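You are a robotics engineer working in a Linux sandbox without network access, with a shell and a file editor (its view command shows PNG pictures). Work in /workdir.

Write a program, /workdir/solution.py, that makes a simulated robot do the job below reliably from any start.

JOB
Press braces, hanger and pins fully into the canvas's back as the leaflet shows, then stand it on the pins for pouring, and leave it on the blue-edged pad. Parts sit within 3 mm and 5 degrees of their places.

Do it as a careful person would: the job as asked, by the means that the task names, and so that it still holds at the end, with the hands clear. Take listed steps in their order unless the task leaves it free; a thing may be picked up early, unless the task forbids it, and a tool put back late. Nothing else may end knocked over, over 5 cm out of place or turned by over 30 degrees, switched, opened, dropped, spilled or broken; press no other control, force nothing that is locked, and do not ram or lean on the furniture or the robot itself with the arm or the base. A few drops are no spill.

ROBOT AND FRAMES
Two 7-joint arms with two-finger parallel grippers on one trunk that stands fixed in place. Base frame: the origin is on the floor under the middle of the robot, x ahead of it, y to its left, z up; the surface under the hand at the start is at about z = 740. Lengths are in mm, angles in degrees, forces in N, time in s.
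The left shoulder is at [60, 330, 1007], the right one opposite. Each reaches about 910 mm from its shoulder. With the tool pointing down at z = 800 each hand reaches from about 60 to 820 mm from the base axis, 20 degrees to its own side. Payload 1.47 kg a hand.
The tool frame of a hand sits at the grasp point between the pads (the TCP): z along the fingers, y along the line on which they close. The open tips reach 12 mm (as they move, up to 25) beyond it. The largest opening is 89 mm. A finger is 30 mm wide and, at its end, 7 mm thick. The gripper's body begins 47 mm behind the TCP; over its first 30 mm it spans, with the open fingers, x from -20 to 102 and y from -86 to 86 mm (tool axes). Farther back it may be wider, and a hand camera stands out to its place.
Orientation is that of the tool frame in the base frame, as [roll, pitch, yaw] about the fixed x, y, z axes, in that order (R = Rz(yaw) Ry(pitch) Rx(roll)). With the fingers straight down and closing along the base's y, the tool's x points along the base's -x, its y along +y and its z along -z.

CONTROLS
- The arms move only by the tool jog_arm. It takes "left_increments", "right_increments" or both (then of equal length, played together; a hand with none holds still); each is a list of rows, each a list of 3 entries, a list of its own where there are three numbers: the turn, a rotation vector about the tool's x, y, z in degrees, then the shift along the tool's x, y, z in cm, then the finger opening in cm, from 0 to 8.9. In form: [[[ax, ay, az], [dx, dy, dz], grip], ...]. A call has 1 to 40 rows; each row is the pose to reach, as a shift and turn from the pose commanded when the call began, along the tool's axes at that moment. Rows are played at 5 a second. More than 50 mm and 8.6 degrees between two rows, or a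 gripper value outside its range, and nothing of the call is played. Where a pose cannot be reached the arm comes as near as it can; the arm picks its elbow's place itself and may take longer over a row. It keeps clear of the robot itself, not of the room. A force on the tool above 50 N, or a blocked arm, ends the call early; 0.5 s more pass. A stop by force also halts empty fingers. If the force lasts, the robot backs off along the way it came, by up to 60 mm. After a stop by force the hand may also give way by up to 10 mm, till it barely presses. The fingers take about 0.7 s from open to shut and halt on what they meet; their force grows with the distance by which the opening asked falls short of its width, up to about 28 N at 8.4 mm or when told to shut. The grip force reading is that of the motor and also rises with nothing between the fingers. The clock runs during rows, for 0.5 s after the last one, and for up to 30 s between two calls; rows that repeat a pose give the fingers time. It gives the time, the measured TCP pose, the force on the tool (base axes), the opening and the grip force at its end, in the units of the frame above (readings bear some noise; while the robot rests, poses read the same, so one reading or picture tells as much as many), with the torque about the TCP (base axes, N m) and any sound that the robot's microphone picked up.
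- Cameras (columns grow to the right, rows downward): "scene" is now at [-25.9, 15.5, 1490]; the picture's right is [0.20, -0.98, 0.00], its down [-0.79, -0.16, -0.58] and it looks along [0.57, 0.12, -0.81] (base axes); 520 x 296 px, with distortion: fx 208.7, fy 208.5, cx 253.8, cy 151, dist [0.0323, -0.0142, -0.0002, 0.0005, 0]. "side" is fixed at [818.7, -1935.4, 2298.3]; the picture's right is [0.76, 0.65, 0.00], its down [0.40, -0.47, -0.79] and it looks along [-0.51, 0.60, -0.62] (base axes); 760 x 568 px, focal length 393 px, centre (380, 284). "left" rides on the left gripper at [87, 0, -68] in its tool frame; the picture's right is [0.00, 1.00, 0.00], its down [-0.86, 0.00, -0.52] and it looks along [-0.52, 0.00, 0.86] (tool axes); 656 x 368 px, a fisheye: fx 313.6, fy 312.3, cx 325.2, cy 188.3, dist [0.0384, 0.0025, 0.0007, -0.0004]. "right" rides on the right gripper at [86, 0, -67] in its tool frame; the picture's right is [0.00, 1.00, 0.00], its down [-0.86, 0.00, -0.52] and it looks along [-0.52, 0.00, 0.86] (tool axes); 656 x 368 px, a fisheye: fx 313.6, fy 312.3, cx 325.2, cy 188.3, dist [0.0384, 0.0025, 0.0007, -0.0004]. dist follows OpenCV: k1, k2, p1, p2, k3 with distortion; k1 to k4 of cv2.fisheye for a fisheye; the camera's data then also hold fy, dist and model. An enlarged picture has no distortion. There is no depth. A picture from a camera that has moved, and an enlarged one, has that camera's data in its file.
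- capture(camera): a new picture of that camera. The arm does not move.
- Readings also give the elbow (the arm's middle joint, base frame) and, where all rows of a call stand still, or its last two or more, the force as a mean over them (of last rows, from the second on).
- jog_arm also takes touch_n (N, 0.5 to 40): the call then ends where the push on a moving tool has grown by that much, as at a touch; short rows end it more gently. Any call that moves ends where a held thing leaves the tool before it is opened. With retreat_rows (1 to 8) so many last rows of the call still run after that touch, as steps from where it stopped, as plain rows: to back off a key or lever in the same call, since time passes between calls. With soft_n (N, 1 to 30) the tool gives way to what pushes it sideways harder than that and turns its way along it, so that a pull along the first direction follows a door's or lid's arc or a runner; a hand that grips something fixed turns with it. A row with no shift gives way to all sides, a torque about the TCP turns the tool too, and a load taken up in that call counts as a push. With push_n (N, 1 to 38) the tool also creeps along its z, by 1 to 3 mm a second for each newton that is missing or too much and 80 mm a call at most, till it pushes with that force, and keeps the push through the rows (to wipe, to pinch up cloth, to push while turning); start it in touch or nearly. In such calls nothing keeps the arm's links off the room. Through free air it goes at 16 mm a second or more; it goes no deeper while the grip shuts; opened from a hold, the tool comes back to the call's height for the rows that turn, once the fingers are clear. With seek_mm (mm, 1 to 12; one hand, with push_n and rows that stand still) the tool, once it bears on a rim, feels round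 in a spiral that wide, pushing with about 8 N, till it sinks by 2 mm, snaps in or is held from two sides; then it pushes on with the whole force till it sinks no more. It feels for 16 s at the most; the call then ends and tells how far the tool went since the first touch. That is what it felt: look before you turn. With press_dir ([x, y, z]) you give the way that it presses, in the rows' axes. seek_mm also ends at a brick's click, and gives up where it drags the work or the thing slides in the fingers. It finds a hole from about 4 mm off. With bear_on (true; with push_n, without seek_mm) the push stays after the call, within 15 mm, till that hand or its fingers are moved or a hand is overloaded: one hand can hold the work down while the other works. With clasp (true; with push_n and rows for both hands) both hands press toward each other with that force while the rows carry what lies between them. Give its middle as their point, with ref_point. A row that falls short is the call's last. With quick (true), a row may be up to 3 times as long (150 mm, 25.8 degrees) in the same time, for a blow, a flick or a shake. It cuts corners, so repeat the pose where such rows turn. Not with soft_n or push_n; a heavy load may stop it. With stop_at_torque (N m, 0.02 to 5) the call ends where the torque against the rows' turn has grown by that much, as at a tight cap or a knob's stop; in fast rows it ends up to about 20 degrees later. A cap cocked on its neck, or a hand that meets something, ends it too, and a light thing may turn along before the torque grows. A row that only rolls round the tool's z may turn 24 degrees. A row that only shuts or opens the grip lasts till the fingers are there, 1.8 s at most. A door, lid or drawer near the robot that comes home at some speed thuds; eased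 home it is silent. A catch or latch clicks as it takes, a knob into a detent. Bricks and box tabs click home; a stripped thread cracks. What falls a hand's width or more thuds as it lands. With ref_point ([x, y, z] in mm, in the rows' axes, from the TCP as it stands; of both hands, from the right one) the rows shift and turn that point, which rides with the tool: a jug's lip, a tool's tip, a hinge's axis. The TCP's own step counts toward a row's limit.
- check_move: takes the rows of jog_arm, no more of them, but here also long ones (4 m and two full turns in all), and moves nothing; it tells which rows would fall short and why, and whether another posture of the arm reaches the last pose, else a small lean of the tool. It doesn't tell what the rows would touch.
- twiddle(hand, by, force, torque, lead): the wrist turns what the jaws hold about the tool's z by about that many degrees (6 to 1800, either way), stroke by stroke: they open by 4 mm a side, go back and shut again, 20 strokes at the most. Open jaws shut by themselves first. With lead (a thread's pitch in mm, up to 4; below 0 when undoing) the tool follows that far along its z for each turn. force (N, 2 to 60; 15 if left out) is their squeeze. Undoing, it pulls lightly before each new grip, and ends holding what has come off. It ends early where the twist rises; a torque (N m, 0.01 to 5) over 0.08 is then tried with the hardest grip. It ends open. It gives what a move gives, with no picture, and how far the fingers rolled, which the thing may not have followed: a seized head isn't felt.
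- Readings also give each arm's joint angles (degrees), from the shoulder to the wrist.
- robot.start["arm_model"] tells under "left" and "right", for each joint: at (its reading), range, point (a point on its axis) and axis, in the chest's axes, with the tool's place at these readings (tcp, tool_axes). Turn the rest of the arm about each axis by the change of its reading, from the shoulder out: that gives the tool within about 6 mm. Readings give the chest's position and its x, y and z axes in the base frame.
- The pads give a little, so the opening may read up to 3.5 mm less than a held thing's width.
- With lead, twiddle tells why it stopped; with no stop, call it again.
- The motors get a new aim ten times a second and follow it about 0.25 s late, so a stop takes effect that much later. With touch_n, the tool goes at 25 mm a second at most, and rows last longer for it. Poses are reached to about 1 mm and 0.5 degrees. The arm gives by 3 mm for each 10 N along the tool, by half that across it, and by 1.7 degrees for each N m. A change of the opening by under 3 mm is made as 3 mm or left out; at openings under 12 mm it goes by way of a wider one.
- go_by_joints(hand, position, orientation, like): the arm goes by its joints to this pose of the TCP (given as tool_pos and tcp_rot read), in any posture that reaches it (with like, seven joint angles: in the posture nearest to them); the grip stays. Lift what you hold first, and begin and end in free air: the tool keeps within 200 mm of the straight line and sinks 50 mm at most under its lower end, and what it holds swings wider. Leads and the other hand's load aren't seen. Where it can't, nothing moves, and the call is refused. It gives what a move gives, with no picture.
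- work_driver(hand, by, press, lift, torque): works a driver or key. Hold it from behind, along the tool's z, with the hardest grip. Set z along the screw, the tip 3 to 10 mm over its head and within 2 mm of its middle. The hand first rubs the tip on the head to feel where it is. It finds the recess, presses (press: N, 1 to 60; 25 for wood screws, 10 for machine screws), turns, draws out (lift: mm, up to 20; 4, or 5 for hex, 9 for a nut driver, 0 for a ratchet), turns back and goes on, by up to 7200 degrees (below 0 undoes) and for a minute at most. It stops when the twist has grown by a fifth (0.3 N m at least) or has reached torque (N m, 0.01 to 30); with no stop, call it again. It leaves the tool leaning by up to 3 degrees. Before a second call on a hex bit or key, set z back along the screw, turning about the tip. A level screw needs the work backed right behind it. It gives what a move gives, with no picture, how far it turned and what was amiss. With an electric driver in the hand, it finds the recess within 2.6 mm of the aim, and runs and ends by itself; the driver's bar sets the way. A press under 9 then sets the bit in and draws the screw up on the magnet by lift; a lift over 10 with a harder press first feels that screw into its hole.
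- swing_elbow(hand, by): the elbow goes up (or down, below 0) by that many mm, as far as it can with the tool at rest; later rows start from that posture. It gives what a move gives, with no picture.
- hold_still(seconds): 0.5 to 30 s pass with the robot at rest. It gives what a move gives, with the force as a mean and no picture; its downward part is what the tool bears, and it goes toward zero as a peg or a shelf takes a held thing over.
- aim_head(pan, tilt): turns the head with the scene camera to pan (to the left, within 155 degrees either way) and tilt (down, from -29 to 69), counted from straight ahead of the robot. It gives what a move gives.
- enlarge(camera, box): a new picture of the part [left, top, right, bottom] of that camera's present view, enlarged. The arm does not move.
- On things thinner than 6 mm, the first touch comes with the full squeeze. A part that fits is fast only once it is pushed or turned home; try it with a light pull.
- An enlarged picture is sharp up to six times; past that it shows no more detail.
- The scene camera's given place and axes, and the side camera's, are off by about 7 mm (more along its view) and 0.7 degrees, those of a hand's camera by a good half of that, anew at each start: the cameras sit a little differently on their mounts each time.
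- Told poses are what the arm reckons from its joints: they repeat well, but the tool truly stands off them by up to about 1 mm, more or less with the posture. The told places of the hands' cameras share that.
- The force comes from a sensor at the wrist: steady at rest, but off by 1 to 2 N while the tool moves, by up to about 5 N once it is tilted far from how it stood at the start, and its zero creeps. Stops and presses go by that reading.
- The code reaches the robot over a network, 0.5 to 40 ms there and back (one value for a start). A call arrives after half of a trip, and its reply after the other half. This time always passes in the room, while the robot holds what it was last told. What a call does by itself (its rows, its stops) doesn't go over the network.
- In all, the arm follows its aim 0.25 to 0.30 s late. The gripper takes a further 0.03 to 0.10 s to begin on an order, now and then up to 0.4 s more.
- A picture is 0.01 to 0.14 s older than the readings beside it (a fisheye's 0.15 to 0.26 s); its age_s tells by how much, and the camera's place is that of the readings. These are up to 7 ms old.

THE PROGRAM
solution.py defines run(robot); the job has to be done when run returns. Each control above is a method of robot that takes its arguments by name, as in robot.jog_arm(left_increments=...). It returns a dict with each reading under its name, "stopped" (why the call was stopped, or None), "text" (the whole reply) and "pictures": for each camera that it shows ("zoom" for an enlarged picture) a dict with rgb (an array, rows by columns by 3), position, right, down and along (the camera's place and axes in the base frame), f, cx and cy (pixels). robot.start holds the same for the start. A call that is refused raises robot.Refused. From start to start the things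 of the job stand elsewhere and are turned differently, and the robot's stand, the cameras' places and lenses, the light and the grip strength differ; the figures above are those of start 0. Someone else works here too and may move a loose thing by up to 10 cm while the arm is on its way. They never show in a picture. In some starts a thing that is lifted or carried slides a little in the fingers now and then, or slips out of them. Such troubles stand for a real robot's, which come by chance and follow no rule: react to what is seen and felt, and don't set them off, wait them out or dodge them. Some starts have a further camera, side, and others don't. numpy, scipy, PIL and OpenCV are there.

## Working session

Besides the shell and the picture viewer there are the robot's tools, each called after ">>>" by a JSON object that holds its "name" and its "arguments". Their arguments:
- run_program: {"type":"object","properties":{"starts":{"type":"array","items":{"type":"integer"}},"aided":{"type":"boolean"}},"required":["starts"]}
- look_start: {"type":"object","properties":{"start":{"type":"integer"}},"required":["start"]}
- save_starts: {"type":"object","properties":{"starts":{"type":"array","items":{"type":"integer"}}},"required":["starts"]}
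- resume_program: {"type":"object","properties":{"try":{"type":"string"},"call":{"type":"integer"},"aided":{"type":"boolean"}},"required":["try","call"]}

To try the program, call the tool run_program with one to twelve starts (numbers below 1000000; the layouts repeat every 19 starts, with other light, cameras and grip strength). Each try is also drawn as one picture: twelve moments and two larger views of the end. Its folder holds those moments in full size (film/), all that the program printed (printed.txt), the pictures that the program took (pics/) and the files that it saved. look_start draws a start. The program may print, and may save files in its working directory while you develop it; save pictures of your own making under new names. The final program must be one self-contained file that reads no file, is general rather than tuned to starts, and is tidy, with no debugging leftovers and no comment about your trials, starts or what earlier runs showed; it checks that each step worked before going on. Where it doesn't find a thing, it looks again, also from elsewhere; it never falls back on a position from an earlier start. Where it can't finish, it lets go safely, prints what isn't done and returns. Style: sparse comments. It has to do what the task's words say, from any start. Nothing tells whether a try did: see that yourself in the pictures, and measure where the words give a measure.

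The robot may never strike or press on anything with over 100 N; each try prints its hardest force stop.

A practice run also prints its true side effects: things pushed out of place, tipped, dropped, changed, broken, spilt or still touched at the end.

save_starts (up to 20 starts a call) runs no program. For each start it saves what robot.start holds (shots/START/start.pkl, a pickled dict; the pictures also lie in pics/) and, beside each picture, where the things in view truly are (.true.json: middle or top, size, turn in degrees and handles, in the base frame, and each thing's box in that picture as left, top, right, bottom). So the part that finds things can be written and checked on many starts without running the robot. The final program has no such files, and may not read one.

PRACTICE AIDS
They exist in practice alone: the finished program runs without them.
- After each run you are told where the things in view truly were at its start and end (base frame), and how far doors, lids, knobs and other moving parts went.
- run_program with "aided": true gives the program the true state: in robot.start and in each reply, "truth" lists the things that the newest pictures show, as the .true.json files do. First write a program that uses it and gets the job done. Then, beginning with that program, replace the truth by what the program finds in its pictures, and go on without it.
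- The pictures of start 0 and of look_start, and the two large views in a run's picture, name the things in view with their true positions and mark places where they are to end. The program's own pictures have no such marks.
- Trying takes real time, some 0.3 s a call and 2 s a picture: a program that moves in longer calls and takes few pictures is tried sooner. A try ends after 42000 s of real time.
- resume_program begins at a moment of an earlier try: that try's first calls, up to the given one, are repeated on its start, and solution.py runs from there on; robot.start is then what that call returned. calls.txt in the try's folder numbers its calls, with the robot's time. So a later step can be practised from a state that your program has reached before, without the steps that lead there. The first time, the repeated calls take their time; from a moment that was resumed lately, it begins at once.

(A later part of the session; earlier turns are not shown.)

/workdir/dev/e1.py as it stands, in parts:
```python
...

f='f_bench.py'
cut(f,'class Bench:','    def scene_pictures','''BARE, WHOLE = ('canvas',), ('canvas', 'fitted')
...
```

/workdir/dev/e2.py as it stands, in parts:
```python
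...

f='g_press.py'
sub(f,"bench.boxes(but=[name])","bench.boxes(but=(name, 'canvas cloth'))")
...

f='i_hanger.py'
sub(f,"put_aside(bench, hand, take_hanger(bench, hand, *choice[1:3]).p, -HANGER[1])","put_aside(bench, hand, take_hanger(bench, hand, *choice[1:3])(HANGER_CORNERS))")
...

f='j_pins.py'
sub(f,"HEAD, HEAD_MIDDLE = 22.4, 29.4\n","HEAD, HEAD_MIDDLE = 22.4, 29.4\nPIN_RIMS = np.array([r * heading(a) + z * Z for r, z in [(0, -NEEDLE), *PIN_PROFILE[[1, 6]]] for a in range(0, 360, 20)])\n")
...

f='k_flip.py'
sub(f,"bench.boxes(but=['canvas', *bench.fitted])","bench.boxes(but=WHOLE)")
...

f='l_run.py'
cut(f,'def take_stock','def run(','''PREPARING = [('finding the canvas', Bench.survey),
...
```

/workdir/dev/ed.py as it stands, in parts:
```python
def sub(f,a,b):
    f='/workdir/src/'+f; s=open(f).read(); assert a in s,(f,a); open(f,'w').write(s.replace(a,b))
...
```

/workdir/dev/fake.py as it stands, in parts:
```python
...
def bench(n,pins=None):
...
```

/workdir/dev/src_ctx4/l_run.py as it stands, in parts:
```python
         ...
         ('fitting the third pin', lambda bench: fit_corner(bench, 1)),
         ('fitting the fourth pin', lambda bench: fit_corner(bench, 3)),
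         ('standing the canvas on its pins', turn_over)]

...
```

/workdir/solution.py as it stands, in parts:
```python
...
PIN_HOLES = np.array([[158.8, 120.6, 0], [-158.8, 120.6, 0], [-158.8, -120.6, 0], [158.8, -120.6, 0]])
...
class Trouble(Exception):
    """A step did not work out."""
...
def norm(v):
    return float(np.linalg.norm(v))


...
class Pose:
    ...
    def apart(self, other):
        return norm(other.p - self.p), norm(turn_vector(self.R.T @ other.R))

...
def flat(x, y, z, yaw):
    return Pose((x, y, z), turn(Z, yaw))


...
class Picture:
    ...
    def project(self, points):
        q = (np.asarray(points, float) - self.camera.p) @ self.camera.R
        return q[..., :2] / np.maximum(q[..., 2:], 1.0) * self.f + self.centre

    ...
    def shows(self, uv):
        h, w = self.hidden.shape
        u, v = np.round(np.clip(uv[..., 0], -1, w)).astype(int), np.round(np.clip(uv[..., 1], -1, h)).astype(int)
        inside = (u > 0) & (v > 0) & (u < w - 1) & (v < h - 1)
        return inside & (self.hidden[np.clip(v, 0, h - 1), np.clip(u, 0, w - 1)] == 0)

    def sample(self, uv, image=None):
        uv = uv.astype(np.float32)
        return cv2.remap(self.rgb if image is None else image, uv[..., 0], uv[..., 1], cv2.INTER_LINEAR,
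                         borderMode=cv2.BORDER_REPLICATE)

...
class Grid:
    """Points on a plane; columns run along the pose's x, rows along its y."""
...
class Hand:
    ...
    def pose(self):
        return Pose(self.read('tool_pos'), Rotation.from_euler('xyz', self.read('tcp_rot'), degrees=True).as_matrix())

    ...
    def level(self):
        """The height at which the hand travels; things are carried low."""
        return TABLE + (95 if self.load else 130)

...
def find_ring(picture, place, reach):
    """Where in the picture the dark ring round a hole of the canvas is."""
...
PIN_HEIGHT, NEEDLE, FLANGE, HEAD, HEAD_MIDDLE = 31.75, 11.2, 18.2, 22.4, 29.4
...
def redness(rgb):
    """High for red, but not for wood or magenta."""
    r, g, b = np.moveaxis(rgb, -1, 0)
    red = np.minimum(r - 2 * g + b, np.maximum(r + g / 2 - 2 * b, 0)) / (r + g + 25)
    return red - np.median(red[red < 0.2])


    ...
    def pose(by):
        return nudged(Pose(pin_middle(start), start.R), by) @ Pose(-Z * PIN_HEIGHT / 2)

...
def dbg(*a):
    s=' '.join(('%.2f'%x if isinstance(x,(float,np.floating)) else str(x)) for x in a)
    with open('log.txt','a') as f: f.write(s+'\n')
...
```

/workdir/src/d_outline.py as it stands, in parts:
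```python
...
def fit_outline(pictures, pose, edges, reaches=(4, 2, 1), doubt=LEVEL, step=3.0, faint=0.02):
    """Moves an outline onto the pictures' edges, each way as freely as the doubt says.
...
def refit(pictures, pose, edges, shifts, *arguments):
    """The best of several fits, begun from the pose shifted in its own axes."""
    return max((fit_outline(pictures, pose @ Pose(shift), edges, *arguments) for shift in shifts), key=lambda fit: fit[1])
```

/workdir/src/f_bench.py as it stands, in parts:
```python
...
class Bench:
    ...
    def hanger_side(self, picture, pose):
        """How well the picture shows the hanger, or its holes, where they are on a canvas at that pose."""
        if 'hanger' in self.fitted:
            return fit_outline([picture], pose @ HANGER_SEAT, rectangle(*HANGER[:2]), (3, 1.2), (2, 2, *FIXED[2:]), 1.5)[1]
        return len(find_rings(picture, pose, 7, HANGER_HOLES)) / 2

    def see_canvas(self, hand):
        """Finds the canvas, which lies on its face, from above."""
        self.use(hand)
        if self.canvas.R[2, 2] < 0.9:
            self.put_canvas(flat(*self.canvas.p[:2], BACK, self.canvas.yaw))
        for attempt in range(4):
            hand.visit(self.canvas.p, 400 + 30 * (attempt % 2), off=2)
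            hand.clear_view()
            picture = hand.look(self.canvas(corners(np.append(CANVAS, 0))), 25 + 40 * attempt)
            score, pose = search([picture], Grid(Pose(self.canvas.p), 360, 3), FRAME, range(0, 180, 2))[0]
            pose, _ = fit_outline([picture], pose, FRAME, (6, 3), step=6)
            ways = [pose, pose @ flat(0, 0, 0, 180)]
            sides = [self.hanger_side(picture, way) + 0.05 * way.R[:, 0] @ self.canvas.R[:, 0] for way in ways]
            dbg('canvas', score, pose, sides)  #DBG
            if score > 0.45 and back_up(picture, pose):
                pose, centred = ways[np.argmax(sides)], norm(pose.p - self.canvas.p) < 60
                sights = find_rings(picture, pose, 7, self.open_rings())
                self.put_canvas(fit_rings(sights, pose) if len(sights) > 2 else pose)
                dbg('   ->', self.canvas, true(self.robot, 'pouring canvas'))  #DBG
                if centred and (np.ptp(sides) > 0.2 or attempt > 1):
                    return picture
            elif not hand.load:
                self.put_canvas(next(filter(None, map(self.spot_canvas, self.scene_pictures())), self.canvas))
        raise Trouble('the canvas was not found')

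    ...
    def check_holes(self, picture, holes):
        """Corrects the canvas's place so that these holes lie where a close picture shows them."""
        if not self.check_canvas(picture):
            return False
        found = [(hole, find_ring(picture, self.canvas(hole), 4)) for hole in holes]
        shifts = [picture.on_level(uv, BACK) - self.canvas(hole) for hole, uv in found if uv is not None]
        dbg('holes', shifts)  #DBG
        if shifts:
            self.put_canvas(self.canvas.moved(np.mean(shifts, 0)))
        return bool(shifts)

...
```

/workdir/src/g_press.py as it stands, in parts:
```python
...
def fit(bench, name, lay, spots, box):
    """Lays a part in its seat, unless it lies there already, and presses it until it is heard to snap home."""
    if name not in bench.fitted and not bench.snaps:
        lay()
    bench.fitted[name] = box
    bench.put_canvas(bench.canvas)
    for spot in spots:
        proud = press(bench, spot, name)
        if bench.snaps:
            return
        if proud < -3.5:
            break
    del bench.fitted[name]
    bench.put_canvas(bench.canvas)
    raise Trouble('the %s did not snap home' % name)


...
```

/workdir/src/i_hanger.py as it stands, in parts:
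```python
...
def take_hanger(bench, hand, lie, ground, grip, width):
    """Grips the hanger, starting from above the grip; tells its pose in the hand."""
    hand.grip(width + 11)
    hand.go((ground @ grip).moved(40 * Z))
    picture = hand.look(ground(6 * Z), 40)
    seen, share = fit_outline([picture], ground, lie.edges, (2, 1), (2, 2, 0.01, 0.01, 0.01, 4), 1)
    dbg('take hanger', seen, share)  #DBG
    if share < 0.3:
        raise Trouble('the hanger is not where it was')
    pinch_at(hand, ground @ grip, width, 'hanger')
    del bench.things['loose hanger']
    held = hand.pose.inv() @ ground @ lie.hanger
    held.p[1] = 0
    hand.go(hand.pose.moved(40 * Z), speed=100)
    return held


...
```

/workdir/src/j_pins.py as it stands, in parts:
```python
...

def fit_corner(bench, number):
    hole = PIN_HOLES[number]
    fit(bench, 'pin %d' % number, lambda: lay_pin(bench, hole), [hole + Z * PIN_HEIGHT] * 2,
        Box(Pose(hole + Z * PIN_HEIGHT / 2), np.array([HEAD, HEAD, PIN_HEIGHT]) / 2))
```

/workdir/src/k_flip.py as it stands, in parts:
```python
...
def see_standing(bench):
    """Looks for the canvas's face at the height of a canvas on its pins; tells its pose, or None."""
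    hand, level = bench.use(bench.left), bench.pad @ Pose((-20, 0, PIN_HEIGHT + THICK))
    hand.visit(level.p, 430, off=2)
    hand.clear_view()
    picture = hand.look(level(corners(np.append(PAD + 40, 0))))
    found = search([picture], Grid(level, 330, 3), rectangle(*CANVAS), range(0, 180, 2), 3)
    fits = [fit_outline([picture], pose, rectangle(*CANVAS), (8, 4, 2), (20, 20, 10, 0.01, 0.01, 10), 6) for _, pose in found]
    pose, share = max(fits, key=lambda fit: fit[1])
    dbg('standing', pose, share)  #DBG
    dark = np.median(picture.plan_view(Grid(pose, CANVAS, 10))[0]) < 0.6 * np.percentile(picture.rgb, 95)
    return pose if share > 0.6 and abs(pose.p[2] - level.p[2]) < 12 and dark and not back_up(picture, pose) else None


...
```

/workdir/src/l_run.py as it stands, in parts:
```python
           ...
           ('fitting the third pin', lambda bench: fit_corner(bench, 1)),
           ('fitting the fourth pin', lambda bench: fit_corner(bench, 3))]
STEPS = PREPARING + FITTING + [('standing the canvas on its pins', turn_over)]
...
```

```bash
cd /workdir; grep -H '^standing' runs/04[23]*/log.txt runs/033*/log.txt | cut -c1-140; for r in 19 35 32 24 37; do echo == $r; grep -v '^  #' runs/043_start$r/log.txt | grep -B7 -m2 -E 'TROUBLE.*(snap home|did not go|met something|hanger is not)' | cut -c1-170 | head -20; done
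```

```text
runs/043_start19/log.txt:standing <[543.4 174.3 788.3] [  0.   -0.  100.2]> 0.91
runs/043_start22/log.txt:standing <[643.   -2.8 789.3] [-0.  -0.  89.7]> 0.96
runs/043_start24/log.txt:standing <[642.2 141.9 788.3] [-0.  -0.  90.6]> 0.92
runs/043_start26/log.txt:standing <[641.6  -1.4 788.1] [-0.  -0.  89.8]> 0.94
runs/043_start32/log.txt:standing <[557.1 121.1 788. ] [-0.   0.  90.5]> 0.92
runs/043_start35/log.txt:standing <[542.2 -11.  788.1] [-0.   0.  90.5]> 0.93
runs/043_start36/log.txt:standing <[593.5  93.  787.9] [-0.   0.  89.9]> 0.90
runs/043_start37/log.txt:standing <[490.9 -11.2 788.8] [ 0.   0.  90.4]> 0.95
runs/033_start10/log.txt:standing <[668.   -2.6 787.5] [-0.  -0.  90.4]> 0.90
runs/033_start14/log.txt:standing <[492.1  88.  788.9] [ 0.  0. 90.]> 0.94
runs/033_start15/log.txt:standing <[545.4 -26.4 788.5] [-0.  -0.  89.4]> 0.95
runs/033_start5/log.txt:standing <[651.1 138.7 788.7] [ 0.  0. 90.]> 0.92
runs/033_start6/log.txt:standing <[643.5  88.8 789.1] [-0.  -0.  92.9]> 0.92
runs/033_start7/log.txt:standing <[745.9 -67.  792.1] [ 0.  -0.  89.8]> 0.47
runs/033_start7/log.txt:standing <[638.   -2.4 788.8] [ 0.  -0.  90.4]> 0.96
runs/033_start8/log.txt:standing <[634.3 178.5 794.7] [-0.  0. 90.]> 0.73
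runs/033_start8/log.txt:standing <[594.8 139.5 788.7] [ 0.   0.  90.4]> 0.94
== 19
press left 0 short brace [ -0. -90.   0.] 1.82
    12 [ 1.2 -1.1 10.5] [ 0.53 -0.2   1.52] 0
    20 [ 1.3 -1.1 18.8] [ 1.13 -0.5   1.12] 0
    26 [ 1.8 -1.2 24.2] [ 1.13 -0.3   1.12] 0
    32 [-0.2 -0.2 33.2] [ 1.23 -0.3   1.02] 0
    38 [ 1.5 -1.5 38. ] [ 1.13 -0.3   1.02] 0
    38 [ 1.6 -1.5 37.9] [ 1.13 -0.3   1.02] 0
TROUBLE fitting the short brace the short brace did not snap home call 278
== 35
press left 0 short brace [ -0. -90.   0.] 2.53
    12 [ 0.1  0.4 12.7] [ 0.98 -1.1   2.23] 0
    20 [-1.4  0.4 21.1] [ 1.98 -1.2   1.63] 0
    26 [-1.1  0.5 26.8] [ 2.08 -1.    1.63] 0
    32 [ 1.9 -1.  31.2] [ 2.08 -1.    1.63] 0
    38 [ 2.  -0.6 37.3] [ 2.08 -0.9   1.53] 0
    38 [ 2.4 -1.5 37.2] [ 2.18 -0.8   1.53] 0
TROUBLE fitting the short brace the short brace did not snap home call 283
== 32
held pin <[-21.4  -0.5  30.7] [179.7 -65.4   0.9]> <[-21.4  -0.3  30.6] [179.6 -65.5   0.9]> 0.99 22.40
held pin <[-21.4  -0.3  30.6] [179.6 -65.5   0.9]> <[-21.4  -0.4  30.7] [179.7 -65.4   0.9]> 0.98 22.40
check canvas <[532.4 150.  758. ] [  0.   -0.  -89.9]> 0.89 [0.93 0.9 ]
holes []
canvas 0.63 <[533.  150.4 758. ] [-0.  0. 90.]> [np.float64(-0.04999991134038309), np.float64(0.3122219057926907)]
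back up 1.72
   -> <[533.  150.4 758. ] [  0.  -0. -90.]> [{'centre': [533.0, 150.0, 749.0], 'yaw': 90.0, 'tilt': 0}]
TROUBLE fitting the second pin the pin did not go into its hole call 508
== 24
check canvas <[601.  153.5 758. ] [ 0. -0. 90.]> 0.69 [0.7  0.65]
canvas 0.79 <[623.2  90.3 758. ] [ 0.  -0.  -0.2]> [np.float64(0.09047122298265353), np.float64(0.8376431124669259)]
back up 1.94
   -> <[623.2  90.3 758. ] [ -0.    0.  179.8]> [{'centre': [623.0, 89.0, 749.0], 'yaw': 180.0, 'tilt': 0}]
lay out <[623.1  90.  758. ] [ -0.   0. 180.]> 0.35 0.19
pin [ 585.3  -223.56  749.42] -27.37 88.43 0.77
take pin [ 585.3  -223.56  749.42] [ 586.12 -224.37  751.13] (1.5766026438216998, 2.337723957178801) 0.96 width 22.40 <[ 598.7 -230.5  768.4] [180.   23.4 -27.4]> 740.97
TROUBLE fitting the fourth pin the fingers met something over the pin call 669
== 37
pin [ 355.89 -272.74  750.26] -145.87 85.66 0.82
pin [ 360.03 -323.47  750.67] -169.04 80.61 0.79
pin [ 528.47 -379.05  750.01] 161.19 86.06 0.79
pin [ 498.85 -427.    750.05] 145.32 86.86 0.85
hanger fits [(0.86, 12, <[ 663.  -238.4  740. ] [ -0.   -0.  -42.9]>), (0.77, 12, <[ 662.6 -239.1  739.9] [ -3.6  -0.5 -43.1]>), (0.51, 12, <[ 662.6 -237.7  755.3] [ -0. 
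hanger [ 647.88 -224.62  750.  ] <[ 663.  -238.4  740. ] [ -0.   -0.  -42.9]> [{'centre': [666.0, -235.0, 746.0], 'yaw': -43.0, 'tilt': 90}]
take hanger <[ 662.9 -238.1  740. ] [ -0.   -0.  -43.2]> 0.30
TROUBLE fitting the hanger the hanger is not where it was call 276
```

```bash
cd /workdir; grep -v '^  #' runs/043_start32/log.txt | awk '/STATE.* 11 clock/{f=1} f' | grep -vE '^(back up|pin |held pin)' | cut -c1-190 | head -22; for r in 19 35; do echo == $r; grep -v '^  #' runs/043_start$r/log.txt | awk '/STATE.* 8 clock/{f=1} f' | grep -vE '^(back up|    [0-9])' | cut -c1-200 | head -32; done
```

```text
STATE 406 11 clock 539.60
take pin [ 440.12 -198.91  749.  ] [ 441.94 -200.7   751.86] (3.256114699903234, 3.218321884967517) 0.73 width 22.40 <[ 449.1 -211.1  767.9] [180.   23.7 -53.8]> 741.55
lifted 1.50
check canvas <[534.6 144.4 758. ] [-0.  -0.  90.1]> 0.93 [0.98 0.89]
holes []
canvas 0.64 <[533.  150.5 758. ] [-0.  0. 90.]> [np.float64(0.04999995664535767), np.float64(0.15013104928843146)]
   -> <[533.  150.5 758. ] [  0.  -0. -90.]> [{'centre': [533.0, 150.0, 749.0], 'yaw': 90.0, 'tilt': 0}]
canvas 0.62 <[533.1 150.3 758. ] [-0.  0. 90.]> [np.float64(-0.0499999999467683), np.float64(0.2796792701099544)]
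   -> <[533.1 150.3 758. ] [  0.  -0. -90.]> [{'centre': [533.0, 150.0, 749.0], 'yaw': 90.0, 'tilt': 0}]
check canvas <[532.6 150.1 758. ] [  0.    0.  -89.9]> 0.88 [0.93 0.9 ]
holes []
canvas 0.63 <[533.1 150.5 758. ] [-0.  0. 90.]> [np.float64(-0.04999990466472442), np.float64(0.2278858340321497)]
   -> <[533.1 150.5 758. ] [  0.  -0. -90.]> [{'centre': [533.0, 150.0, 749.0], 'yaw': 90.0, 'tilt': 0}]
check canvas <[532.5 149.9 758. ] [  0.   -0.  -89.9]> 0.92 [0.93 0.9 ]
holes []
canvas 0.62 <[533.  150.2 758. ] [-0.  0. 90.]> [np.float64(-0.049999956327464685), np.float64(0.24904304168089136)]
   -> <[533.  150.2 758. ] [  0.  -0. -90.]> [{'centre': [533.0, 150.0, 749.0], 'yaw': 90.0, 'tilt': 0}]
check canvas <[532.3 149.8 758. ] [  0.   -0.  -89.9]> 0.91 [0.93 0.9 ]
holes []
canvas 0.62 <[533.  150.4 758. ] [-0.  0. 90.]> [np.float64(-0.04999991071831948), np.float64(0.22045980387414515)]
   -> <[533.  150.4 758. ] [  0.  -0. -90.]> [{'centre': [533.0, 150.0, 749.0], 'yaw': 90.0, 'tilt': 0}]
check canvas <[532.4 150.  758. ] [  0.   -0.  -89.9]> 0.89 [0.93 0.9 ]
== 19
STATE 191 8 clock 241.70
short brace [(np.float64(0.88), [572.0, 458.0, 768.0]), (np.float64(0.11), [511.0, 340.0, 760.0]), (np.float64(0.09), [582.0, 460.0, 764.0]), (np.float64(0.0), [645.0, 405.0, 779.0]), (np.float64(0.0)
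   -> <[572.2 457.8 768.5] [ 0.  -0.  16.9]> [{'centre': [572.0, 457.0, 765.0], 'yaw': -73.0, 'tilt': 0}]
pick <[572.2 457.8 768.5] [ 0.  -0.  16.9]> <[573.5 457.5 769.2] [ 0.  -0.2 16.9]> 0.94
held <[-44.8  -0.4  16.2] [-179.9    0.4    0. ]> 0.87
check canvas <[486.1 150.3 758. ] [-0.  -0.  90.2]> 0.84 [0.82 0.96]
lay 3.62 [ 0.12  0.37 -0.08]
wiggled 2.98 [ 0.12  0.14 -0.02]
canvas 0.76 <[486.6 150.7 758. ] [-0.  -0.  90.2]> [np.float64(1.049999998101721), np.float64(-0.04999999810172095)]
   -> <[486.4 150.7 758. ] [-0.  -0.  90.2]> [{'centre': [486.0, 150.0, 749.0], 'yaw': 90.0, 'tilt': 0}]
check canvas <[485.9 150.5 758. ] [-0.  -0.  90.2]> 0.73 [0.71 0.76]
press left 0 short brace [0. 0. 0.] 6.33
check canvas <[485.5 151.4 758. ] [-0.  -0.  90.3]> 0.62 [0.66 0.57]
press left 0 short brace [ 0. 90.  0.] 9.95
check canvas <[484.8 150.8 758. ] [-0.  -0.  90.3]> 0.63 [0.61 0.69]
press left 0 short brace [ -0. -90.   0.] 1.82
TROUBLE fitting the short brace the short brace did not snap home call 278
canvas 0.77 <[485.4 151.2 758. ] [-0.  -0.  90.1]> [np.float64(1.0499998403404578), np.float64(-0.04999984034045783)]
   -> <[485.1 151.3 758. ] [-0.  -0.  90.1]> [{'centre': [485.0, 151.0, 749.0], 'yaw': 90.0, 'tilt': 0}]
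lay out <[485.2 150.3 758. ] [-0.  -0.  90.1]> 0.96 0.04
short brace [(np.float64(0.09), [511.0, 340.0, 760.0]), (np.float64(0.0), [645.0, 405.0, 779.0]), (np.float64(0.0), [637.0, 433.0, 783.0]), (np.float64(0.0), [622.0, 401.0, 767.0]), (np.float64(0.0), 
short brace [(np.float64(0.0), [629.0, 432.0, 776.0]), (np.float64(0.0), [508.0, 343.0, 764.0]), (np.float64(0.0), [636.0, 405.0, 776.0]), (np.float64(0.07), [619.0, 430.0, 768.0]), (np.float64(0.0), 
short brace [(np.float64(0.0), [644.0, 431.0, 772.0]), (np.float64(0.0), [618.0, 404.0, 771.0]), (np.float64(0.0), [654.0, 403.0, 769.0]), (np.float64(0.0), [604.0, 405.0, 775.0]), (np.float64(0.0), [
short brace [(np.float64(0.5), [478.0, 152.0, 779.0]), (np.float64(0.48), [484.0, 152.0, 776.0]), (np.float64(0.13), [508.0, 151.0, 765.0]), (np.float64(0.26), [463.0, 151.0, 761.0]), (np.float64(0.02
short brace [(np.float64(0.66), [481.0, 152.0, 770.0]), (np.float64(0.11), [498.0, 152.0, 769.0]), (np.float64(0.23), [466.0, 153.0, 772.0]), (np.float64(0.0), [470.0, 8.0, 766.0]), (np.float64(0.0), 
   -> <[480.9 152.3 770.3] [ 0.  -0.   0.2]> [{'centre': [480.0, 151.0, 759.0], 'yaw': -90.0, 'tilt': 2}]
pick <[480.9 152.3 770.3] [ 0.  -0.   0.2]> <[480.1 151.1 762.9] [0.  0.2 0.2]> 0.95
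held <[-45.7  -0.2  17.2] [-179.8   -0.9   -0.1]> 0.94
check canvas <[485.2 151.  758. ] [-0.  -0.  90.4]> 0.83 [0.81 0.94]
lay 3.77 [ 0.08  0.09 -0.02]
wiggled 0.11 [0.07 0.1  0.15]
canvas 0.77 <[484.7 151.4 758. ] [-0.  -0.  90.6]> [np.float64(1.0499996786020642), np.float64(-0.049999678602064175)]
== 35
STATE 195 8 clock 266.50
short brace [(np.float64(0.92), [507.0, 342.0, 769.0]), (np.float64(0.03), [596.0, 225.0, 767.0]), (np.float64(0.0), [629.0, 249.0, 764.0]), (np.float64(0.06), [516.0, 344.0, 765.0]), (np.float64(0.0)
   -> <[507.2 342.2 768.6] [-0.  -0.  11.7]> [{'centre': [507.0, 343.0, 765.0], 'yaw': -78.0, 'tilt': 0}]
pick <[507.2 342.2 768.6] [-0.  -0.  11.7]> <[508.  342.4 770.1] [-0.  -0.2 11.7]> 0.94
held <[-44.9   0.3  16.4] [-179.7   -0.3    0.1]> 0.88
check canvas <[525.1  18.1 758. ] [-0.  -0.  91.2]> 0.82 [0.8  0.96]
lay 3.94 [-0.01  0.02 -0.02]
wiggled 3.12 [ 0.07  0.16 -0.04]
canvas 0.78 <[525.2  18.3 758. ] [-0.  -0.  91.5]> [np.float64(1.0499989956599114), np.float64(-0.04999899565991129)]
   -> <[524.8  18.5 758. ] [-0.  -0.  91.5]> [{'centre': [525.0, 19.0, 749.0], 'yaw': 91.0, 'tilt': 0}]
check canvas <[524.6  18.6 758. ] [-0.  -0.  91.6]> 0.64 [0.66 0.63]
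press left 0 short brace [0. 0. 0.] 6.83
check canvas <[524.1  19.1 758. ] [-0.  -0.  91.6]> 0.60 [0.67 0.53]
press left 0 short brace [ 0. 90.  0.] 10.34
check canvas <[524.1  18.6 758. ] [-0.  -0.  91.5]> 0.57 [0.5  0.75]
press left 0 short brace [ -0. -90.   0.] 2.53
TROUBLE fitting the short brace the short brace did not snap home call 283
canvas 0.78 <[524.8  18.6 758. ] [-0.  -0.  91.5]> [np.float64(1.0499999991709807), np.float64(-0.04999999917098068)]
   -> <[524.4  18.7 758. ] [-0.  -0.  91.5]> [{'centre': [525.0, 19.0, 749.0], 'yaw': 91.0, 'tilt': 0}]
lay out <[524.5  18.7 758. ] [-0.  -0.  90.1]> 0.10 1.40
short brace [(np.float64(0.01), [594.0, 227.0, 772.0]), (np.float64(0.0), [624.0, 252.0, 774.0]), (np.float64(0.0), [620.0, 226.0, 775.0]), (np.float64(0.0), [600.0, 253.0, 778.0]), (np.float64(0.0), 
short brace [(np.float64(0.02), [581.0, 230.0, 776.0]), (np.float64(0.08), [537.0, 191.0, 774.0]), (np.float64(0.0), [458.0, 254.0, 776.0]), (np.float64(0.0), [527.0, 227.0, 777.0]), (np.float64(0.19)
short brace [(np.float64(0.0), [601.0, 261.0, 795.0]), (np.float64(0.0), [626.0, 260.0, 792.0]), (np.float64(0.0), [600.0, 230.0, 776.0]), (np.float64(0.0), [644.0, 254.0, 768.0]), (np.float64(0.0), [
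short brace [(np.float64(0.71), [522.0, 20.0, 764.0]), (np.float64(0.04), [504.0, 19.0, 762.0]), (np.float64(0.02), [544.0, 20.0, 772.0]), (np.float64(0.0), [619.0, 227.0, 778.0]), (np.float64(0.0), [
   -> <[522.1  19.7 764.5] [ 0.  -0.   1.5]> [{'centre': [522.0, 19.0, 758.0], 'yaw': -89.0, 'tilt': 2}]
pick <[522.1  19.7 764.5] [ 0.  -0.   1.5]> <[522.1  18.6 763.2] [-0.   0.2  1.3]> 0.95
held <[-44.4   0.2  16.1] [179.9  -1.2   0.2]> 0.91
check canvas <[524.3  18.4 758. ] [-0.  -0.  91.5]> 0.87 [0.86 0.94]
lay 1.82 [ 0.01 -0.03 -0.02]
canvas 0.77 <[525.3  18.6 758. ] [-0.  -0.  91.6]> [np.float64(1.0499999849196224), np.float64(-0.04999998491962241)]
   -> <[525.   18.7 758. ] [-0.  -0.  91.5]> [{'centre': [525.0, 19.0, 749.0], 'yaw': 91.0, 'tilt': 0}]
check canvas <[524.2  19.  758. ] [-0.  -0.  91.7]> 0.68 [0.65 0.74]
```

```bash
cd /workdir; cat > /tmp/e.py <<'E'
from ed import *
sub('d_outline.py','''    """The best of several fits, begun from the pose shifted in its own axes."""
    return max((fit_outline(pictures, pose @ Pose(shift), edges, *arguments) for shift in shifts), key=lambda fit: fit[1])''',
'''    """The best of several fits, begun from the pose shifted in its own axes; near ones are preferred."""
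    fits = [fit_outline(pictures, pose @ Pose(shift), edges, *arguments) for shift in shifts]
    return max(fits, key=lambda fit: fit[1] - 0.015 * norm(fit[0].p - pose.p))''')
sub('f_bench.py','''            ways = [pose, pose @ flat(0, 0, 0, 180)]
            sides = [self.hanger_side(picture, way) + 0.05 * way.R[:, 0] @ self.canvas.R[:, 0] for way in ways]
''','''            ways = sorted((pose, pose @ flat(0, 0, 0, 180)), key=lambda way: way.apart(self.canvas)[1])
            sides = [self.hanger_side(picture, way) for way in ways]
''')
sub('f_bench.py','''                pose, centred = ways[np.argmax(sides)], norm(pose.p - self.canvas.p) < 60
''','''                pose, centred = ways[int(sides[1] > sides[0] + 0.4)], norm(pose.p - self.canvas.p) < 60
''')
sub('f_bench.py','''if centred and (np.ptp(sides) > 0.2 or attempt > 1):''','''if centred and (np.ptp(sides) > 0.4 or hand.load or attempt > 1):''')
sub('f_bench.py','''find_ring(picture, self.canvas(hole), 4))''','''find_ring(picture, self.canvas(hole), 7))''')
sub('i_hanger.py','''    if share < 0.3:
        raise Trouble('the hanger is not where it was')''','''    if share < 0.23:
        raise Trouble('the hanger is not where it was')''')
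sub('k_flip.py','''share > 0.6 and abs(pose.p[2] - level.p[2]) < 12 and''','''share > 0.78 and abs(pose.p[2] - level.p[2]) < 7 and''')
sub('j_pins.py','''def fit_corner(bench, number):''','''def check_corners(bench):
    """Fits a pin at any corner that does not show a red head."""
    picture = bench.see_canvas(bench.left)
    red = redness(picture.rgb)
    for number, hole in enumerate(PIN_HOLES):
        head = picture.project(Grid(bench.canvas @ Pose(hole + Z * PIN_HEIGHT), 6, 1).points)
        dbg('corner', number, picture.shows(head).mean(), np.percentile(picture.sample(head, red), (20, 50, 80)))  #DBG
        if picture.shows(head).all() and np.percentile(picture.sample(head, red), 80) < 0.08:
            bench.fitted.pop('pin %d' % number, None)
            fit_corner(bench, number)


def fit_corner(bench, number):''')
sub('l_run.py','''           ('fitting the fourth pin', lambda bench: fit_corner(bench, 3))]''','''           ('fitting the fourth pin', lambda bench: fit_corner(bench, 3)),
           ('checking the pins', check_corners)]''')
sub('g_press.py','''        if bench.snaps:
            return
''','''        if bench.snaps:
            bench.readings['snaps'] = 0
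            return
''')
E
cd dev; ./py /tmp/e.py; cd ..; python3 dev/build.py; python3 -m py_compile solution.py; cat dev/ed.py | head -20
```

```text
def sub(f,a,b):
    f='/workdir/src/'+f; s=open(f).read(); assert a in s,(f,a); open(f,'w').write(s.replace(a,b))
def cut(f,a,b,new):
    f='/workdir/src/'+f; s=open(f).read(); i=s.index(a); j=s.index(b,i) if b else len(s); open(f,'w').write(s[:i]+new+s[j:])
```

>>> {"name": "run_program", "arguments": {"starts": [25,28,30,31,38,39,40,41,42,43,46,48], "aided": true}}

```text
start 25: the program ran to its end; ended at 1255 s after 919 calls; force stops 1, the hardest at 50 N; side effects: none; picture: runs/045_start25/film.png
truly, at the start (base frame, mm): blue-edged pad top [705.0, 70.0, 740.0], turned -90.0 degrees; pouring canvas middle [665.0, 78.0, 749.0], turned 93.0 degrees; long brace middle [656.0, 422.0, 765.0], turned -2.0 degrees; short brace middle [654.0, 366.0, 765.0], turned -92.0 degrees; sawtooth hanger middle [810.0, -212.0, 746.0], turned 138.0 degrees; red push pin middle [527.0, -307.0, 750.0], turned -163.0 degrees; red push pin middle [650.0, -161.0, 750.0], turned 79.0 degrees; red push pin middle [593.0, -332.0, 750.0], turned -85.0 degrees; red push pin middle [572.0, -243.0, 750.0], turned -151.0 degrees; pin block middle [677.0, -234.0, 750.0], turned -93.0 degrees; brace rest middle [655.0, 394.0, 750.0], turned -92.0 degrees
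truly, at the end (base frame, mm): blue-edged pad top [705.0, 70.0, 740.0], turned -90.0 degrees; pouring canvas middle [658.0, 72.0, 781.0], turned 90.0 degrees; long brace middle [658.0, 72.0, 777.0], turned -90.0 degrees; short brace middle [658.0, 72.0, 777.0], turned -90.0 degrees; sawtooth hanger middle [784.0, 72.0, 772.0], turned 90.0 degrees; red push pin middle [537.0, -87.0, 761.0], turned 35.0 degrees; red push pin middle [778.0, -87.0, 761.0], turned 169.0 degrees; red push pin middle [779.0, 231.0, 762.0], turned -131.0 degrees; red push pin middle [538.0, 231.0, 762.0], turned -28.0 degrees
While laying out the canvas: the canvas slipped in the fingers.
The canvas stands on its pins on the pad.

start 28: the program ran to its end; ended at 1048 s after 758 calls; force stops 2, the hardest at 50 N; side effects: none; picture: runs/045_start28/film.png
truly, at the start (base frame, mm): blue-edged pad top [505.0, 20.0, 740.0], turned -90.0 degrees; pouring canvas middle [497.0, 46.0, 749.0], turned 97.0 degrees; long brace middle [550.0, 371.0, 765.0], turned -13.0 degrees; short brace middle [538.0, 316.0, 765.0], turned -103.0 degrees; sawtooth hanger middle [340.0, -419.0, 746.0], turned -1.0 degrees; red push pin middle [590.0, -350.0, 750.0], turned -176.0 degrees; red push pin middle [628.0, -291.0, 750.0], turned -139.0 degrees; red push pin middle [369.0, -319.0, 750.0], turned 178.0 degrees; red push pin middle [421.0, -427.0, 750.0], turned -91.0 degrees; pin block middle [480.0, -295.0, 750.0], turned -90.0 degrees; brace rest middle [544.0, 344.0, 750.0], turned -103.0 degrees; leaflet middle [792.0, 77.0, 873.0], turned -90.0 degrees
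truly, at the end (base frame, mm): blue-edged pad top [505.0, 20.0, 740.0], turned -90.0 degrees; pouring canvas middle [493.0, -10.0, 781.0], turned 91.0 degrees; long brace middle [493.0, -10.0, 777.0], turned -89.0 degrees; short brace middle [493.0, -10.0, 777.0], turned -89.0 degrees; sawtooth hanger middle [619.0, -9.0, 772.0], turned 91.0 degrees; red push pin middle [616.0, -168.0, 762.0], turned 90.0 degrees; red push pin middle [611.0, 150.0, 762.0], turned -123.0 degrees; red push pin middle [370.0, 147.0, 762.0], turned -16.0 degrees; red push pin middle [375.0, -171.0, 762.0], turned 50.0 degrees; pin block middle [480.0, -295.0, 750.0], turned -90.0 degrees; brace rest middle [544.0, 344.0, 750.0], turned -103.0 degrees
The canvas stands on its pins on the pad.

start 30: the program ran to its end; ended at 1516 s after 1125 calls; force stops 0; side effects: none; picture: runs/045_start30/film.png
truly, at the start (base frame, mm): blue-edged pad top [505.0, 120.0, 740.0], turned -90.0 degrees; pouring canvas middle [539.0, 105.0, 749.0], turned 176.0 degrees; long brace middle [571.0, 474.0, 765.0], turned 3.0 degrees; short brace middle [574.0, 418.0, 765.0], turned -87.0 degrees; sawtooth hanger middle [338.0, -288.0, 746.0], turned 26.0 degrees; red push pin middle [402.0, -287.0, 750.0], turned -93.0 degrees; red push pin middle [517.0, -167.0, 770.0], turned 50.0 degrees; red push pin middle [544.0, -270.0, 750.0], turned -118.0 degrees; red push pin middle [523.0, -286.0, 750.0], turned -56.0 degrees; pin block middle [480.0, -195.0, 750.0], turned -90.0 degrees; brace rest middle [572.0, 446.0, 750.0], turned -87.0 degrees; leaflet middle [841.0, 105.0, 873.0], turned -89.0 degrees
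truly, at the end (base frame, mm): blue-edged pad top [505.0, 120.0, 740.0], turned -90.0 degrees; pouring canvas middle [447.0, 24.0, 759.0], turned 88.0 degrees; long brace middle [447.0, 24.0, 763.0], turned -92.0 degrees; short brace middle [447.0, 24.0, 763.0], turned -92.0 degrees; sawtooth hanger middle [321.0, 27.0, 768.0], turned 88.0 degrees; red push pin middle [322.0, -131.0, 788.0], turned -96.0 degrees; red push pin middle [563.0, -137.0, 788.0], turned 24.0 degrees; red push pin middle [492.0, 152.0, 757.0], turned 94.0 degrees; red push pin middle [331.0, 187.0, 770.0], turned -72.0 degrees; brace rest middle [572.0, 446.0, 750.0], turned -87.0 degrees; pin block middle [476.0, -210.0, 750.0], turned -86.0 degrees
While fitting the fourth pin: the pin slipped in the fingers.
While fitting the fourth pin: the canvas is not where it was.
While fitting the fourth pin: the canvas is not where it was.
While fitting the fourth pin: the canvas is not where it was.
While fitting the fourth pin: the canvas is not where it was.
While fitting the fourth pin: the canvas is not where it was.
While fitting the fourth pin: the canvas is not where it was.
While fitting the fourth pin: the canvas is not where it was.
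While fitting the fourth pin: the canvas is not where it was.
While fitting the fourth pin: the canvas is not where it was.
Not done: fitting the fourth pin, checking the pins, standing the canvas on its pins.

start 31: the program ran to its end; ended at 1365 s after 987 calls; force stops 0; side effects: none; picture: runs/045_start31/film.png
truly, at the start (base frame, mm): blue-edged pad top [605.0, 20.0, 740.0], turned -90.0 degrees; pouring canvas middle [641.0, 31.0, 749.0], turned -105.0 degrees; long brace middle [692.0, 359.0, 765.0], turned -1.0 degrees; short brace middle [692.0, 303.0, 765.0], turned -91.0 degrees; sawtooth hanger middle [467.0, -253.0, 746.0], turned 110.0 degrees; red push pin middle [466.0, -315.0, 750.0], turned -177.0 degrees; red push pin middle [653.0, -430.0, 750.0], turned -87.0 degrees; red push pin middle [421.0, -385.0, 750.0], turned -173.0 degrees; red push pin middle [534.0, -401.0, 756.0], turned -98.0 degrees; pin block middle [569.0, -338.0, 750.0], turned -104.0 degrees; brace rest middle [692.0, 331.0, 750.0], turned -91.0 degrees
truly, at the end (base frame, mm): blue-edged pad top [605.0, 20.0, 740.0], turned -90.0 degrees; pouring canvas middle [590.0, -11.0, 781.0], turned 90.0 degrees; long brace middle [590.0, -11.0, 777.0], turned -90.0 degrees; short brace middle [590.0, -11.0, 777.0], turned -90.0 degrees; sawtooth hanger middle [716.0, -11.0, 772.0], turned 90.0 degrees; red push pin middle [470.0, 148.0, 762.0], turned -47.0 degrees; red push pin middle [711.0, -170.0, 762.0], turned -150.0 degrees; red push pin middle [470.0, -170.0, 761.0], turned -92.0 degrees; red push pin middle [711.0, 148.0, 762.0], turned -109.0 degrees; pin block middle [569.0, -338.0, 750.0], turned -104.0 degrees
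While fitting the short brace: the short brace slipped in the fingers.
While fitting the hanger: the hanger slipped in the fingers.
While fitting the hanger: the hanger is not where it was.
The canvas stands on its pins on the pad.

start 38: the program ran to its end; ended at 1335 s after 995 calls; force stops 2, the hardest at 50 N; side effects: none; picture: runs/045_start38/film.png
truly, at the start (base frame, mm): blue-edged pad top [555.0, 170.0, 740.0], turned -90.0 degrees; pouring canvas middle [537.0, 176.0, 749.0], turned 12.0 degrees; long brace middle [556.0, 511.0, 765.0], turned 17.0 degrees; short brace middle [572.0, 457.0, 765.0], turned -73.0 degrees; sawtooth hanger middle [658.0, -286.0, 746.0], turned 73.0 degrees; red push pin middle [465.0, -203.0, 750.0], turned -89.0 degrees; red push pin middle [653.0, -155.0, 750.0], turned -53.0 degrees; red push pin middle [625.0, -220.0, 750.0], turned -75.0 degrees; red push pin middle [493.0, -286.0, 750.0], turned -97.0 degrees; pin block middle [548.0, -138.0, 750.0], turned -97.0 degrees; brace rest middle [564.0, 484.0, 750.0], turned -73.0 degrees
truly, at the end (base frame, mm): blue-edged pad top [555.0, 170.0, 740.0], turned -90.0 degrees; pouring canvas middle [544.0, 171.0, 781.0], turned 100.0 degrees; long brace middle [544.0, 171.0, 777.0], turned -80.0 degrees; short brace middle [544.0, 171.0, 777.0], turned -80.0 degrees; sawtooth hanger middle [668.0, 194.0, 772.0], turned 100.0 degrees; red push pin middle [396.0, 306.0, 762.0], turned 12.0 degrees; red push pin middle [691.0, 37.0, 762.0], turned -123.0 degrees; red push pin middle [633.0, 350.0, 762.0], turned -136.0 degrees; red push pin middle [454.0, -7.0, 762.0], turned -92.0 degrees; brace rest middle [564.0, 484.0, 750.0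], turned -73.0 degrees
While fitting the short brace: the short brace did not snap home.
The canvas stands on its pins on the pad.

start 39: the program ran to its end; ended at 1293 s after 1003 calls; force stops 1, the hardest at 50 N; side effects: none; picture: runs/045_start39/film.png
truly, at the start (base frame, mm): blue-edged pad top [505.0, 120.0, 740.0], turned -90.0 degrees; pouring canvas middle [490.0, 149.0, 749.0], turned 69.0 degrees; long brace middle [554.0, 501.0, 765.0], turned -19.0 degrees; short brace middle [536.0, 448.0, 765.0], turned -109.0 degrees; sawtooth hanger middle [444.0, -145.0, 746.0], turned -94.0 degrees; red push pin middle [328.0, -235.0, 750.0], turned -178.0 degrees; red push pin middle [375.0, -187.0, 750.0], turned -22.0 degrees; red push pin middle [712.0, -161.0, 750.0], turned -145.0 degrees; red push pin middle [511.0, -283.0, 750.0], turned -94.0 degrees; pin block middle [606.0, -149.0, 750.0], turned -97.0 degrees; brace rest middle [545.0, 475.0, 750.0], turned -109.0 degrees
truly, at the end (base frame, mm): blue-edged pad top [505.0, 120.0, 740.0], turned -90.0 degrees; pouring canvas middle [497.0, 121.0, 781.0], turned 101.0 degrees; long brace middle [497.0, 121.0, 777.0], turned -79.0 degrees; short brace middle [497.0, 121.0, 777.0], turned -79.0 degrees; sawtooth hanger middle [621.0, 144.0, 772.0], turned 100.0 degrees; red push pin middle [586.0, 299.0, 762.0], turned -112.0 degrees; red push pin middle [407.0, -57.0, 762.0], turned -49.0 degrees; red push pin middle [349.0, 255.0, 762.0], turned -104.0 degrees; red push pin middle [644.0, -13.0, 762.0], turned -125.0 degrees; brace rest middle [545.0, 475.0, 750.0], turned -109.0 degrees
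While fitting the fourth pin: the pin slipped in the fingers.
While fitting the fourth pin: the pin slipped in the fingers.
The canvas stands on its pins on the pad.

start 40: the program ran to its end; ended at 1370 s after 1022 calls; force stops 0; side effects: none; picture: runs/045_start40/film.png
truly, at the start (base frame, mm): blue-edged pad top [505.0, 20.0, 740.0], turned -90.0 degrees; pouring canvas middle [497.0, 17.0, 749.0], turned -6.0 degrees; long brace middle [413.0, 376.0, 765.0], turned 1.0 degrees; short brace middle [414.0, 320.0, 765.0], turned -89.0 degrees; sawtooth hanger middle [634.0, -292.0, 746.0], turned -119.0 degrees; red push pin middle [591.0, -378.0, 750.0], turned -71.0 degrees; red push pin middle [337.0, -270.0, 750.0], turned -157.0 degrees; red push pin middle [535.0, -386.0, 750.0], turned -62.0 degrees; red push pin middle [441.0, -428.0, 750.0], turned -139.0 degrees; pin block middle [480.0, -295.0, 750.0], turned -90.0 degrees; brace rest middle [414.0, 348.0, 750.0], turned -89.0 degrees; leaflet middle [832.0, 23.0, 873.0], turned -88.0 degrees
truly, at the end (base frame, mm): blue-edged pad top [505.0, 20.0, 740.0], turned -90.0 degrees; pouring canvas middle [493.0, -8.0, 781.0], turned 90.0 degrees; long brace middle [493.0, -8.0, 777.0], turned -90.0 degrees; short brace middle [493.0, -8.0, 777.0], turned -90.0 degrees; sawtooth hanger middle [619.0, -8.0, 772.0], turned 90.0 degrees; red push pin middle [373.0, -167.0, 762.0], turned -102.0 degrees; red push pin middle [614.0, 151.0, 762.0], turned -149.0 degrees; red push pin middle [373.0, 151.0, 761.0], turned 128.0 degrees; red push pin middle [614.0, -167.0, 762.0], turned -88.0 degrees; brace rest middle [414.0, 348.0, 750.0], turned -89.0 degrees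; pin block middle [480.0, -295.0, 750.0], turned -90.0 degrees
While fitting the long brace: the long brace slipped in the fingers.
While fitting the first pin: the pin slipped in the fingers.
While fitting the fourth pin: the canvas was not found.
While fitting the fourth pin: the pin slipped in the fingers.
The canvas stands on its pins on the pad.

start 41: the program ran to its end; ended at 1004 s after 732 calls; force stops 0; side effects: none; picture: runs/045_start41/film.png
truly, at the start (base frame, mm): blue-edged pad top [655.0, -30.0, 740.0], turned -90.0 degrees; pouring canvas middle [664.0, -20.0, 749.0], turned -45.0 degrees; long brace middle [694.0, 327.0, 765.0], turned -2.0 degrees; short brace middle [691.0, 271.0, 765.0], turned -92.0 degrees; sawtooth hanger middle [534.0, -286.0, 746.0], turned 54.0 degrees; red push pin middle [676.0, -459.0, 750.0], turned -143.0 degrees; red push pin middle [758.0, -295.0, 750.0], turned -60.0 degrees; red push pin middle [498.0, -340.0, 750.0], turned -139.0 degrees; red push pin middle [525.0, -455.0, 750.0], turned -153.0 degrees; pin block middle [630.0, -345.0, 750.0], turned -90.0 degrees
truly, at the end (base frame, mm): blue-edged pad top [655.0, -30.0, 740.0], turned -90.0 degrees; pouring canvas middle [646.0, -1.0, 781.0], turned 90.0 degrees; long brace middle [646.0, -1.0, 777.0], turned -90.0 degrees; short brace middle [646.0, -1.0, 777.0], turned -90.0 degrees; sawtooth hanger middle [772.0, -1.0, 772.0], turned 90.0 degrees; red push pin middle [766.0, 158.0, 762.0], turned -107.0 degrees; red push pin middle [766.0, -160.0, 762.0], turned 119.0 degrees; red push pin middle [525.0, 158.0, 762.0], turned -74.0 degrees; red push pin middle [525.0, -160.0, 762.0], turned -27.0 degrees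; pin block middle [630.0, -345.0, 750.0], turned -90.0 degrees
The canvas stands on its pins on the pad.

start 42: the program ran to its end; ended at 1120 s after 830 calls; force stops 0; side effects: none; picture: runs/045_start42/film.png
truly, at the start (base frame, mm): blue-edged pad top [655.0, 120.0, 740.0], turned -90.0 degrees; pouring canvas middle [647.0, 158.0, 749.0], turned -95.0 degrees; long brace middle [595.0, 469.0, 765.0], turned 4.0 degrees; short brace middle [599.0, 413.0, 765.0], turned -86.0 degrees; sawtooth hanger middle [487.0, -200.0, 746.0], turned -164.0 degrees; red push pin middle [715.0, -93.0, 757.0], turned 80.0 degrees; red push pin middle [597.0, -309.0, 750.0], turned -35.0 degrees; red push pin middle [791.0, -179.0, 750.0], turned -103.0 degrees; red push pin middle [507.0, -294.0, 750.0], turned -161.0 degrees; pin block middle [625.0, -159.0, 750.0], turned -90.0 degrees; brace rest middle [597.0, 441.0, 750.0], turned -86.0 degrees
truly, at the end (base frame, mm): blue-edged pad top [655.0, 120.0, 740.0], turned -90.0 degrees; pouring canvas middle [644.0, 122.0, 781.0], turned 90.0 degrees; long brace middle [644.0, 122.0, 777.0], turned -90.0 degrees; short brace middle [644.0, 122.0, 777.0], turned -90.0 degrees; sawtooth hanger middle [770.0, 122.0, 772.0], turned 90.0 degrees; red push pin middle [523.0, 281.0, 762.0], turned -15.0 degrees; red push pin middle [764.0, 281.0, 762.0], turned -105.0 degrees; red push pin middle [764.0, -37.0, 762.0], turned -123.0 degrees; red push pin middle [523.0, -37.0, 761.0], turned -41.0 degrees; brace rest middle [597.0, 441.0, 750.0], turned -86.0 degrees
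The canvas stands on its pins on the pad.

start 43: the program ran to its end; ended at 1222 s after 867 calls; force stops 1, the hardest at 50 N; side effects: none; picture: runs/045_start43/film.png
truly, at the start (base frame, mm): blue-edged pad top [655.0, 170.0, 740.0], turned -90.0 degrees; pouring canvas middle [699.0, 174.0, 749.0], turned -90.0 degrees; long brace middle [648.0, 516.0, 765.0], turned 15.0 degrees; short brace middle [663.0, 462.0, 765.0], turned -75.0 degrees; sawtooth hanger middle [738.0, -289.0, 746.0], turned -80.0 degrees; red push pin middle [548.0, -229.0, 750.0], turned 141.0 degrees; red push pin middle [758.0, -79.0, 750.0], turned 31.0 degrees; red push pin middle [580.0, -221.0, 750.0], turned -123.0 degrees; red push pin middle [621.0, -255.0, 750.0], turned -33.0 degrees; pin block middle [630.0, -145.0, 750.0], turned -90.0 degrees
truly, at the end (base frame, mm): blue-edged pad top [655.0, 170.0, 740.0], turned -90.0 degrees; pouring canvas middle [645.0, 142.0, 781.0], turned 90.0 degrees; long brace middle [645.0, 142.0, 777.0], turned 90.0 degrees; short brace middle [645.0, 142.0, 777.0], turned -90.0 degrees; sawtooth hanger middle [771.0, 142.0, 772.0], turned 90.0 degrees; red push pin middle [765.0, 301.0, 761.0], turned 162.0 degrees; red push pin middle [524.0, 300.0, 762.0], turned -78.0 degrees; red push pin middle [526.0, -18.0, 762.0], turned 57.0 degrees; brace rest middle [656.0, 489.0, 750.0], turned -75.0 degrees
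While fitting the long brace: the long brace slipped in the fingers.
While standing the canvas on its pins: the canvas slipped in the fingers.
The canvas stands on its pins on the pad.

start 46: the program ran to its end; ended at 1101 s after 844 calls; force stops 0; side effects: none; picture: runs/045_start46/film.png
truly, at the start (base frame, mm): blue-edged pad top [605.0, 170.0, 740.0], turned -90.0 degrees; pouring canvas middle [604.0, 154.0, 749.0], turned 105.0 degrees; long brace middle [558.0, 543.0, 765.0], turned -22.0 degrees; short brace middle [537.0, 491.0, 765.0], turned -112.0 degrees; sawtooth hanger middle [629.0, -116.0, 746.0], turned -38.0 degrees; red push pin middle [719.0, -131.0, 750.0], turned 77.0 degrees; red push pin middle [592.0, -199.0, 757.0], turned -3.0 degrees; red push pin middle [475.0, -239.0, 750.0], turned -113.0 degrees; red push pin middle [418.0, -257.0, 750.0], turned -177.0 degrees; pin block middle [490.0, -148.0, 750.0], turned -91.0 degrees; brace rest middle [548.0, 517.0, 750.0], turned -112.0 degrees
truly, at the end (base frame, mm): blue-edged pad top [605.0, 170.0, 740.0], turned -90.0 degrees; pouring canvas middle [595.0, 140.0, 781.0], turned 90.0 degrees; long brace middle [595.0, 140.0, 777.0], turned -90.0 degrees; short brace middle [595.0, 140.0, 777.0], turned -90.0 degrees; sawtooth hanger middle [721.0, 141.0, 772.0], turned 91.0 degrees; red push pin middle [473.0, 298.0, 762.0], turned -44.0 degrees; red push pin middle [717.0, -18.0, 762.0], turned 20.0 degrees; red push pin middle [714.0, 300.0, 761.0], turned -114.0 degrees; red push pin middle [476.0, -20.0, 762.0], turned 31.0 degrees; brace rest middle [548.0, 517.0, 750.0], turned -112.0 degrees
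While fitting the third pin: the pin was missed.
The canvas stands on its pins on the pad.

start 48: the program ran to its end; ended at 1032 s after 788 calls; force stops 0; side effects: none; picture: runs/045_start48/film.png
truly, at the start (base frame, mm): blue-edged pad top [705.0, -30.0, 740.0], turned -90.0 degrees; pouring canvas middle [692.0, 13.0, 749.0], turned -93.0 degrees; long brace middle [643.0, 341.0, 765.0], turned -8.0 degrees; short brace middle [635.0, 286.0, 765.0], turned -98.0 degrees; sawtooth hanger middle [559.0, -430.0, 746.0], turned -57.0 degrees; red push pin middle [821.0, -363.0, 750.0], turned -32.0 degrees; red push pin middle [655.0, -488.0, 750.0], turned -24.0 degrees; red push pin middle [779.0, -418.0, 750.0], turned -5.0 degrees; red push pin middle [549.0, -324.0, 750.0], turned -151.0 degrees; brace rest middle [639.0, 314.0, 750.0], turned -98.0 degrees; pin block middle [692.0, -334.0, 750.0], turned -99.0 degrees
truly, at the end (base frame, mm): blue-edged pad top [705.0, -30.0, 740.0], turned -90.0 degrees; pouring canvas middle [677.0, -1.0, 781.0], turned 90.0 degrees; long brace middle [677.0, -1.0, 777.0], turned 90.0 degrees; short brace middle [677.0, -1.0, 777.0], turned 90.0 degrees; sawtooth hanger middle [803.0, -1.0, 772.0], turned 90.0 degrees; red push pin middle [557.0, 158.0, 762.0], turned -62.0 degrees; red push pin middle [557.0, -160.0, 762.0], turned -1.0 degrees; red push pin middle [798.0, -160.0, 762.0], turned -79.0 degrees; red push pin middle [798.0, 158.0, 762.0], turned -132.0 degrees
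The canvas stands on its pins on the pad.
```

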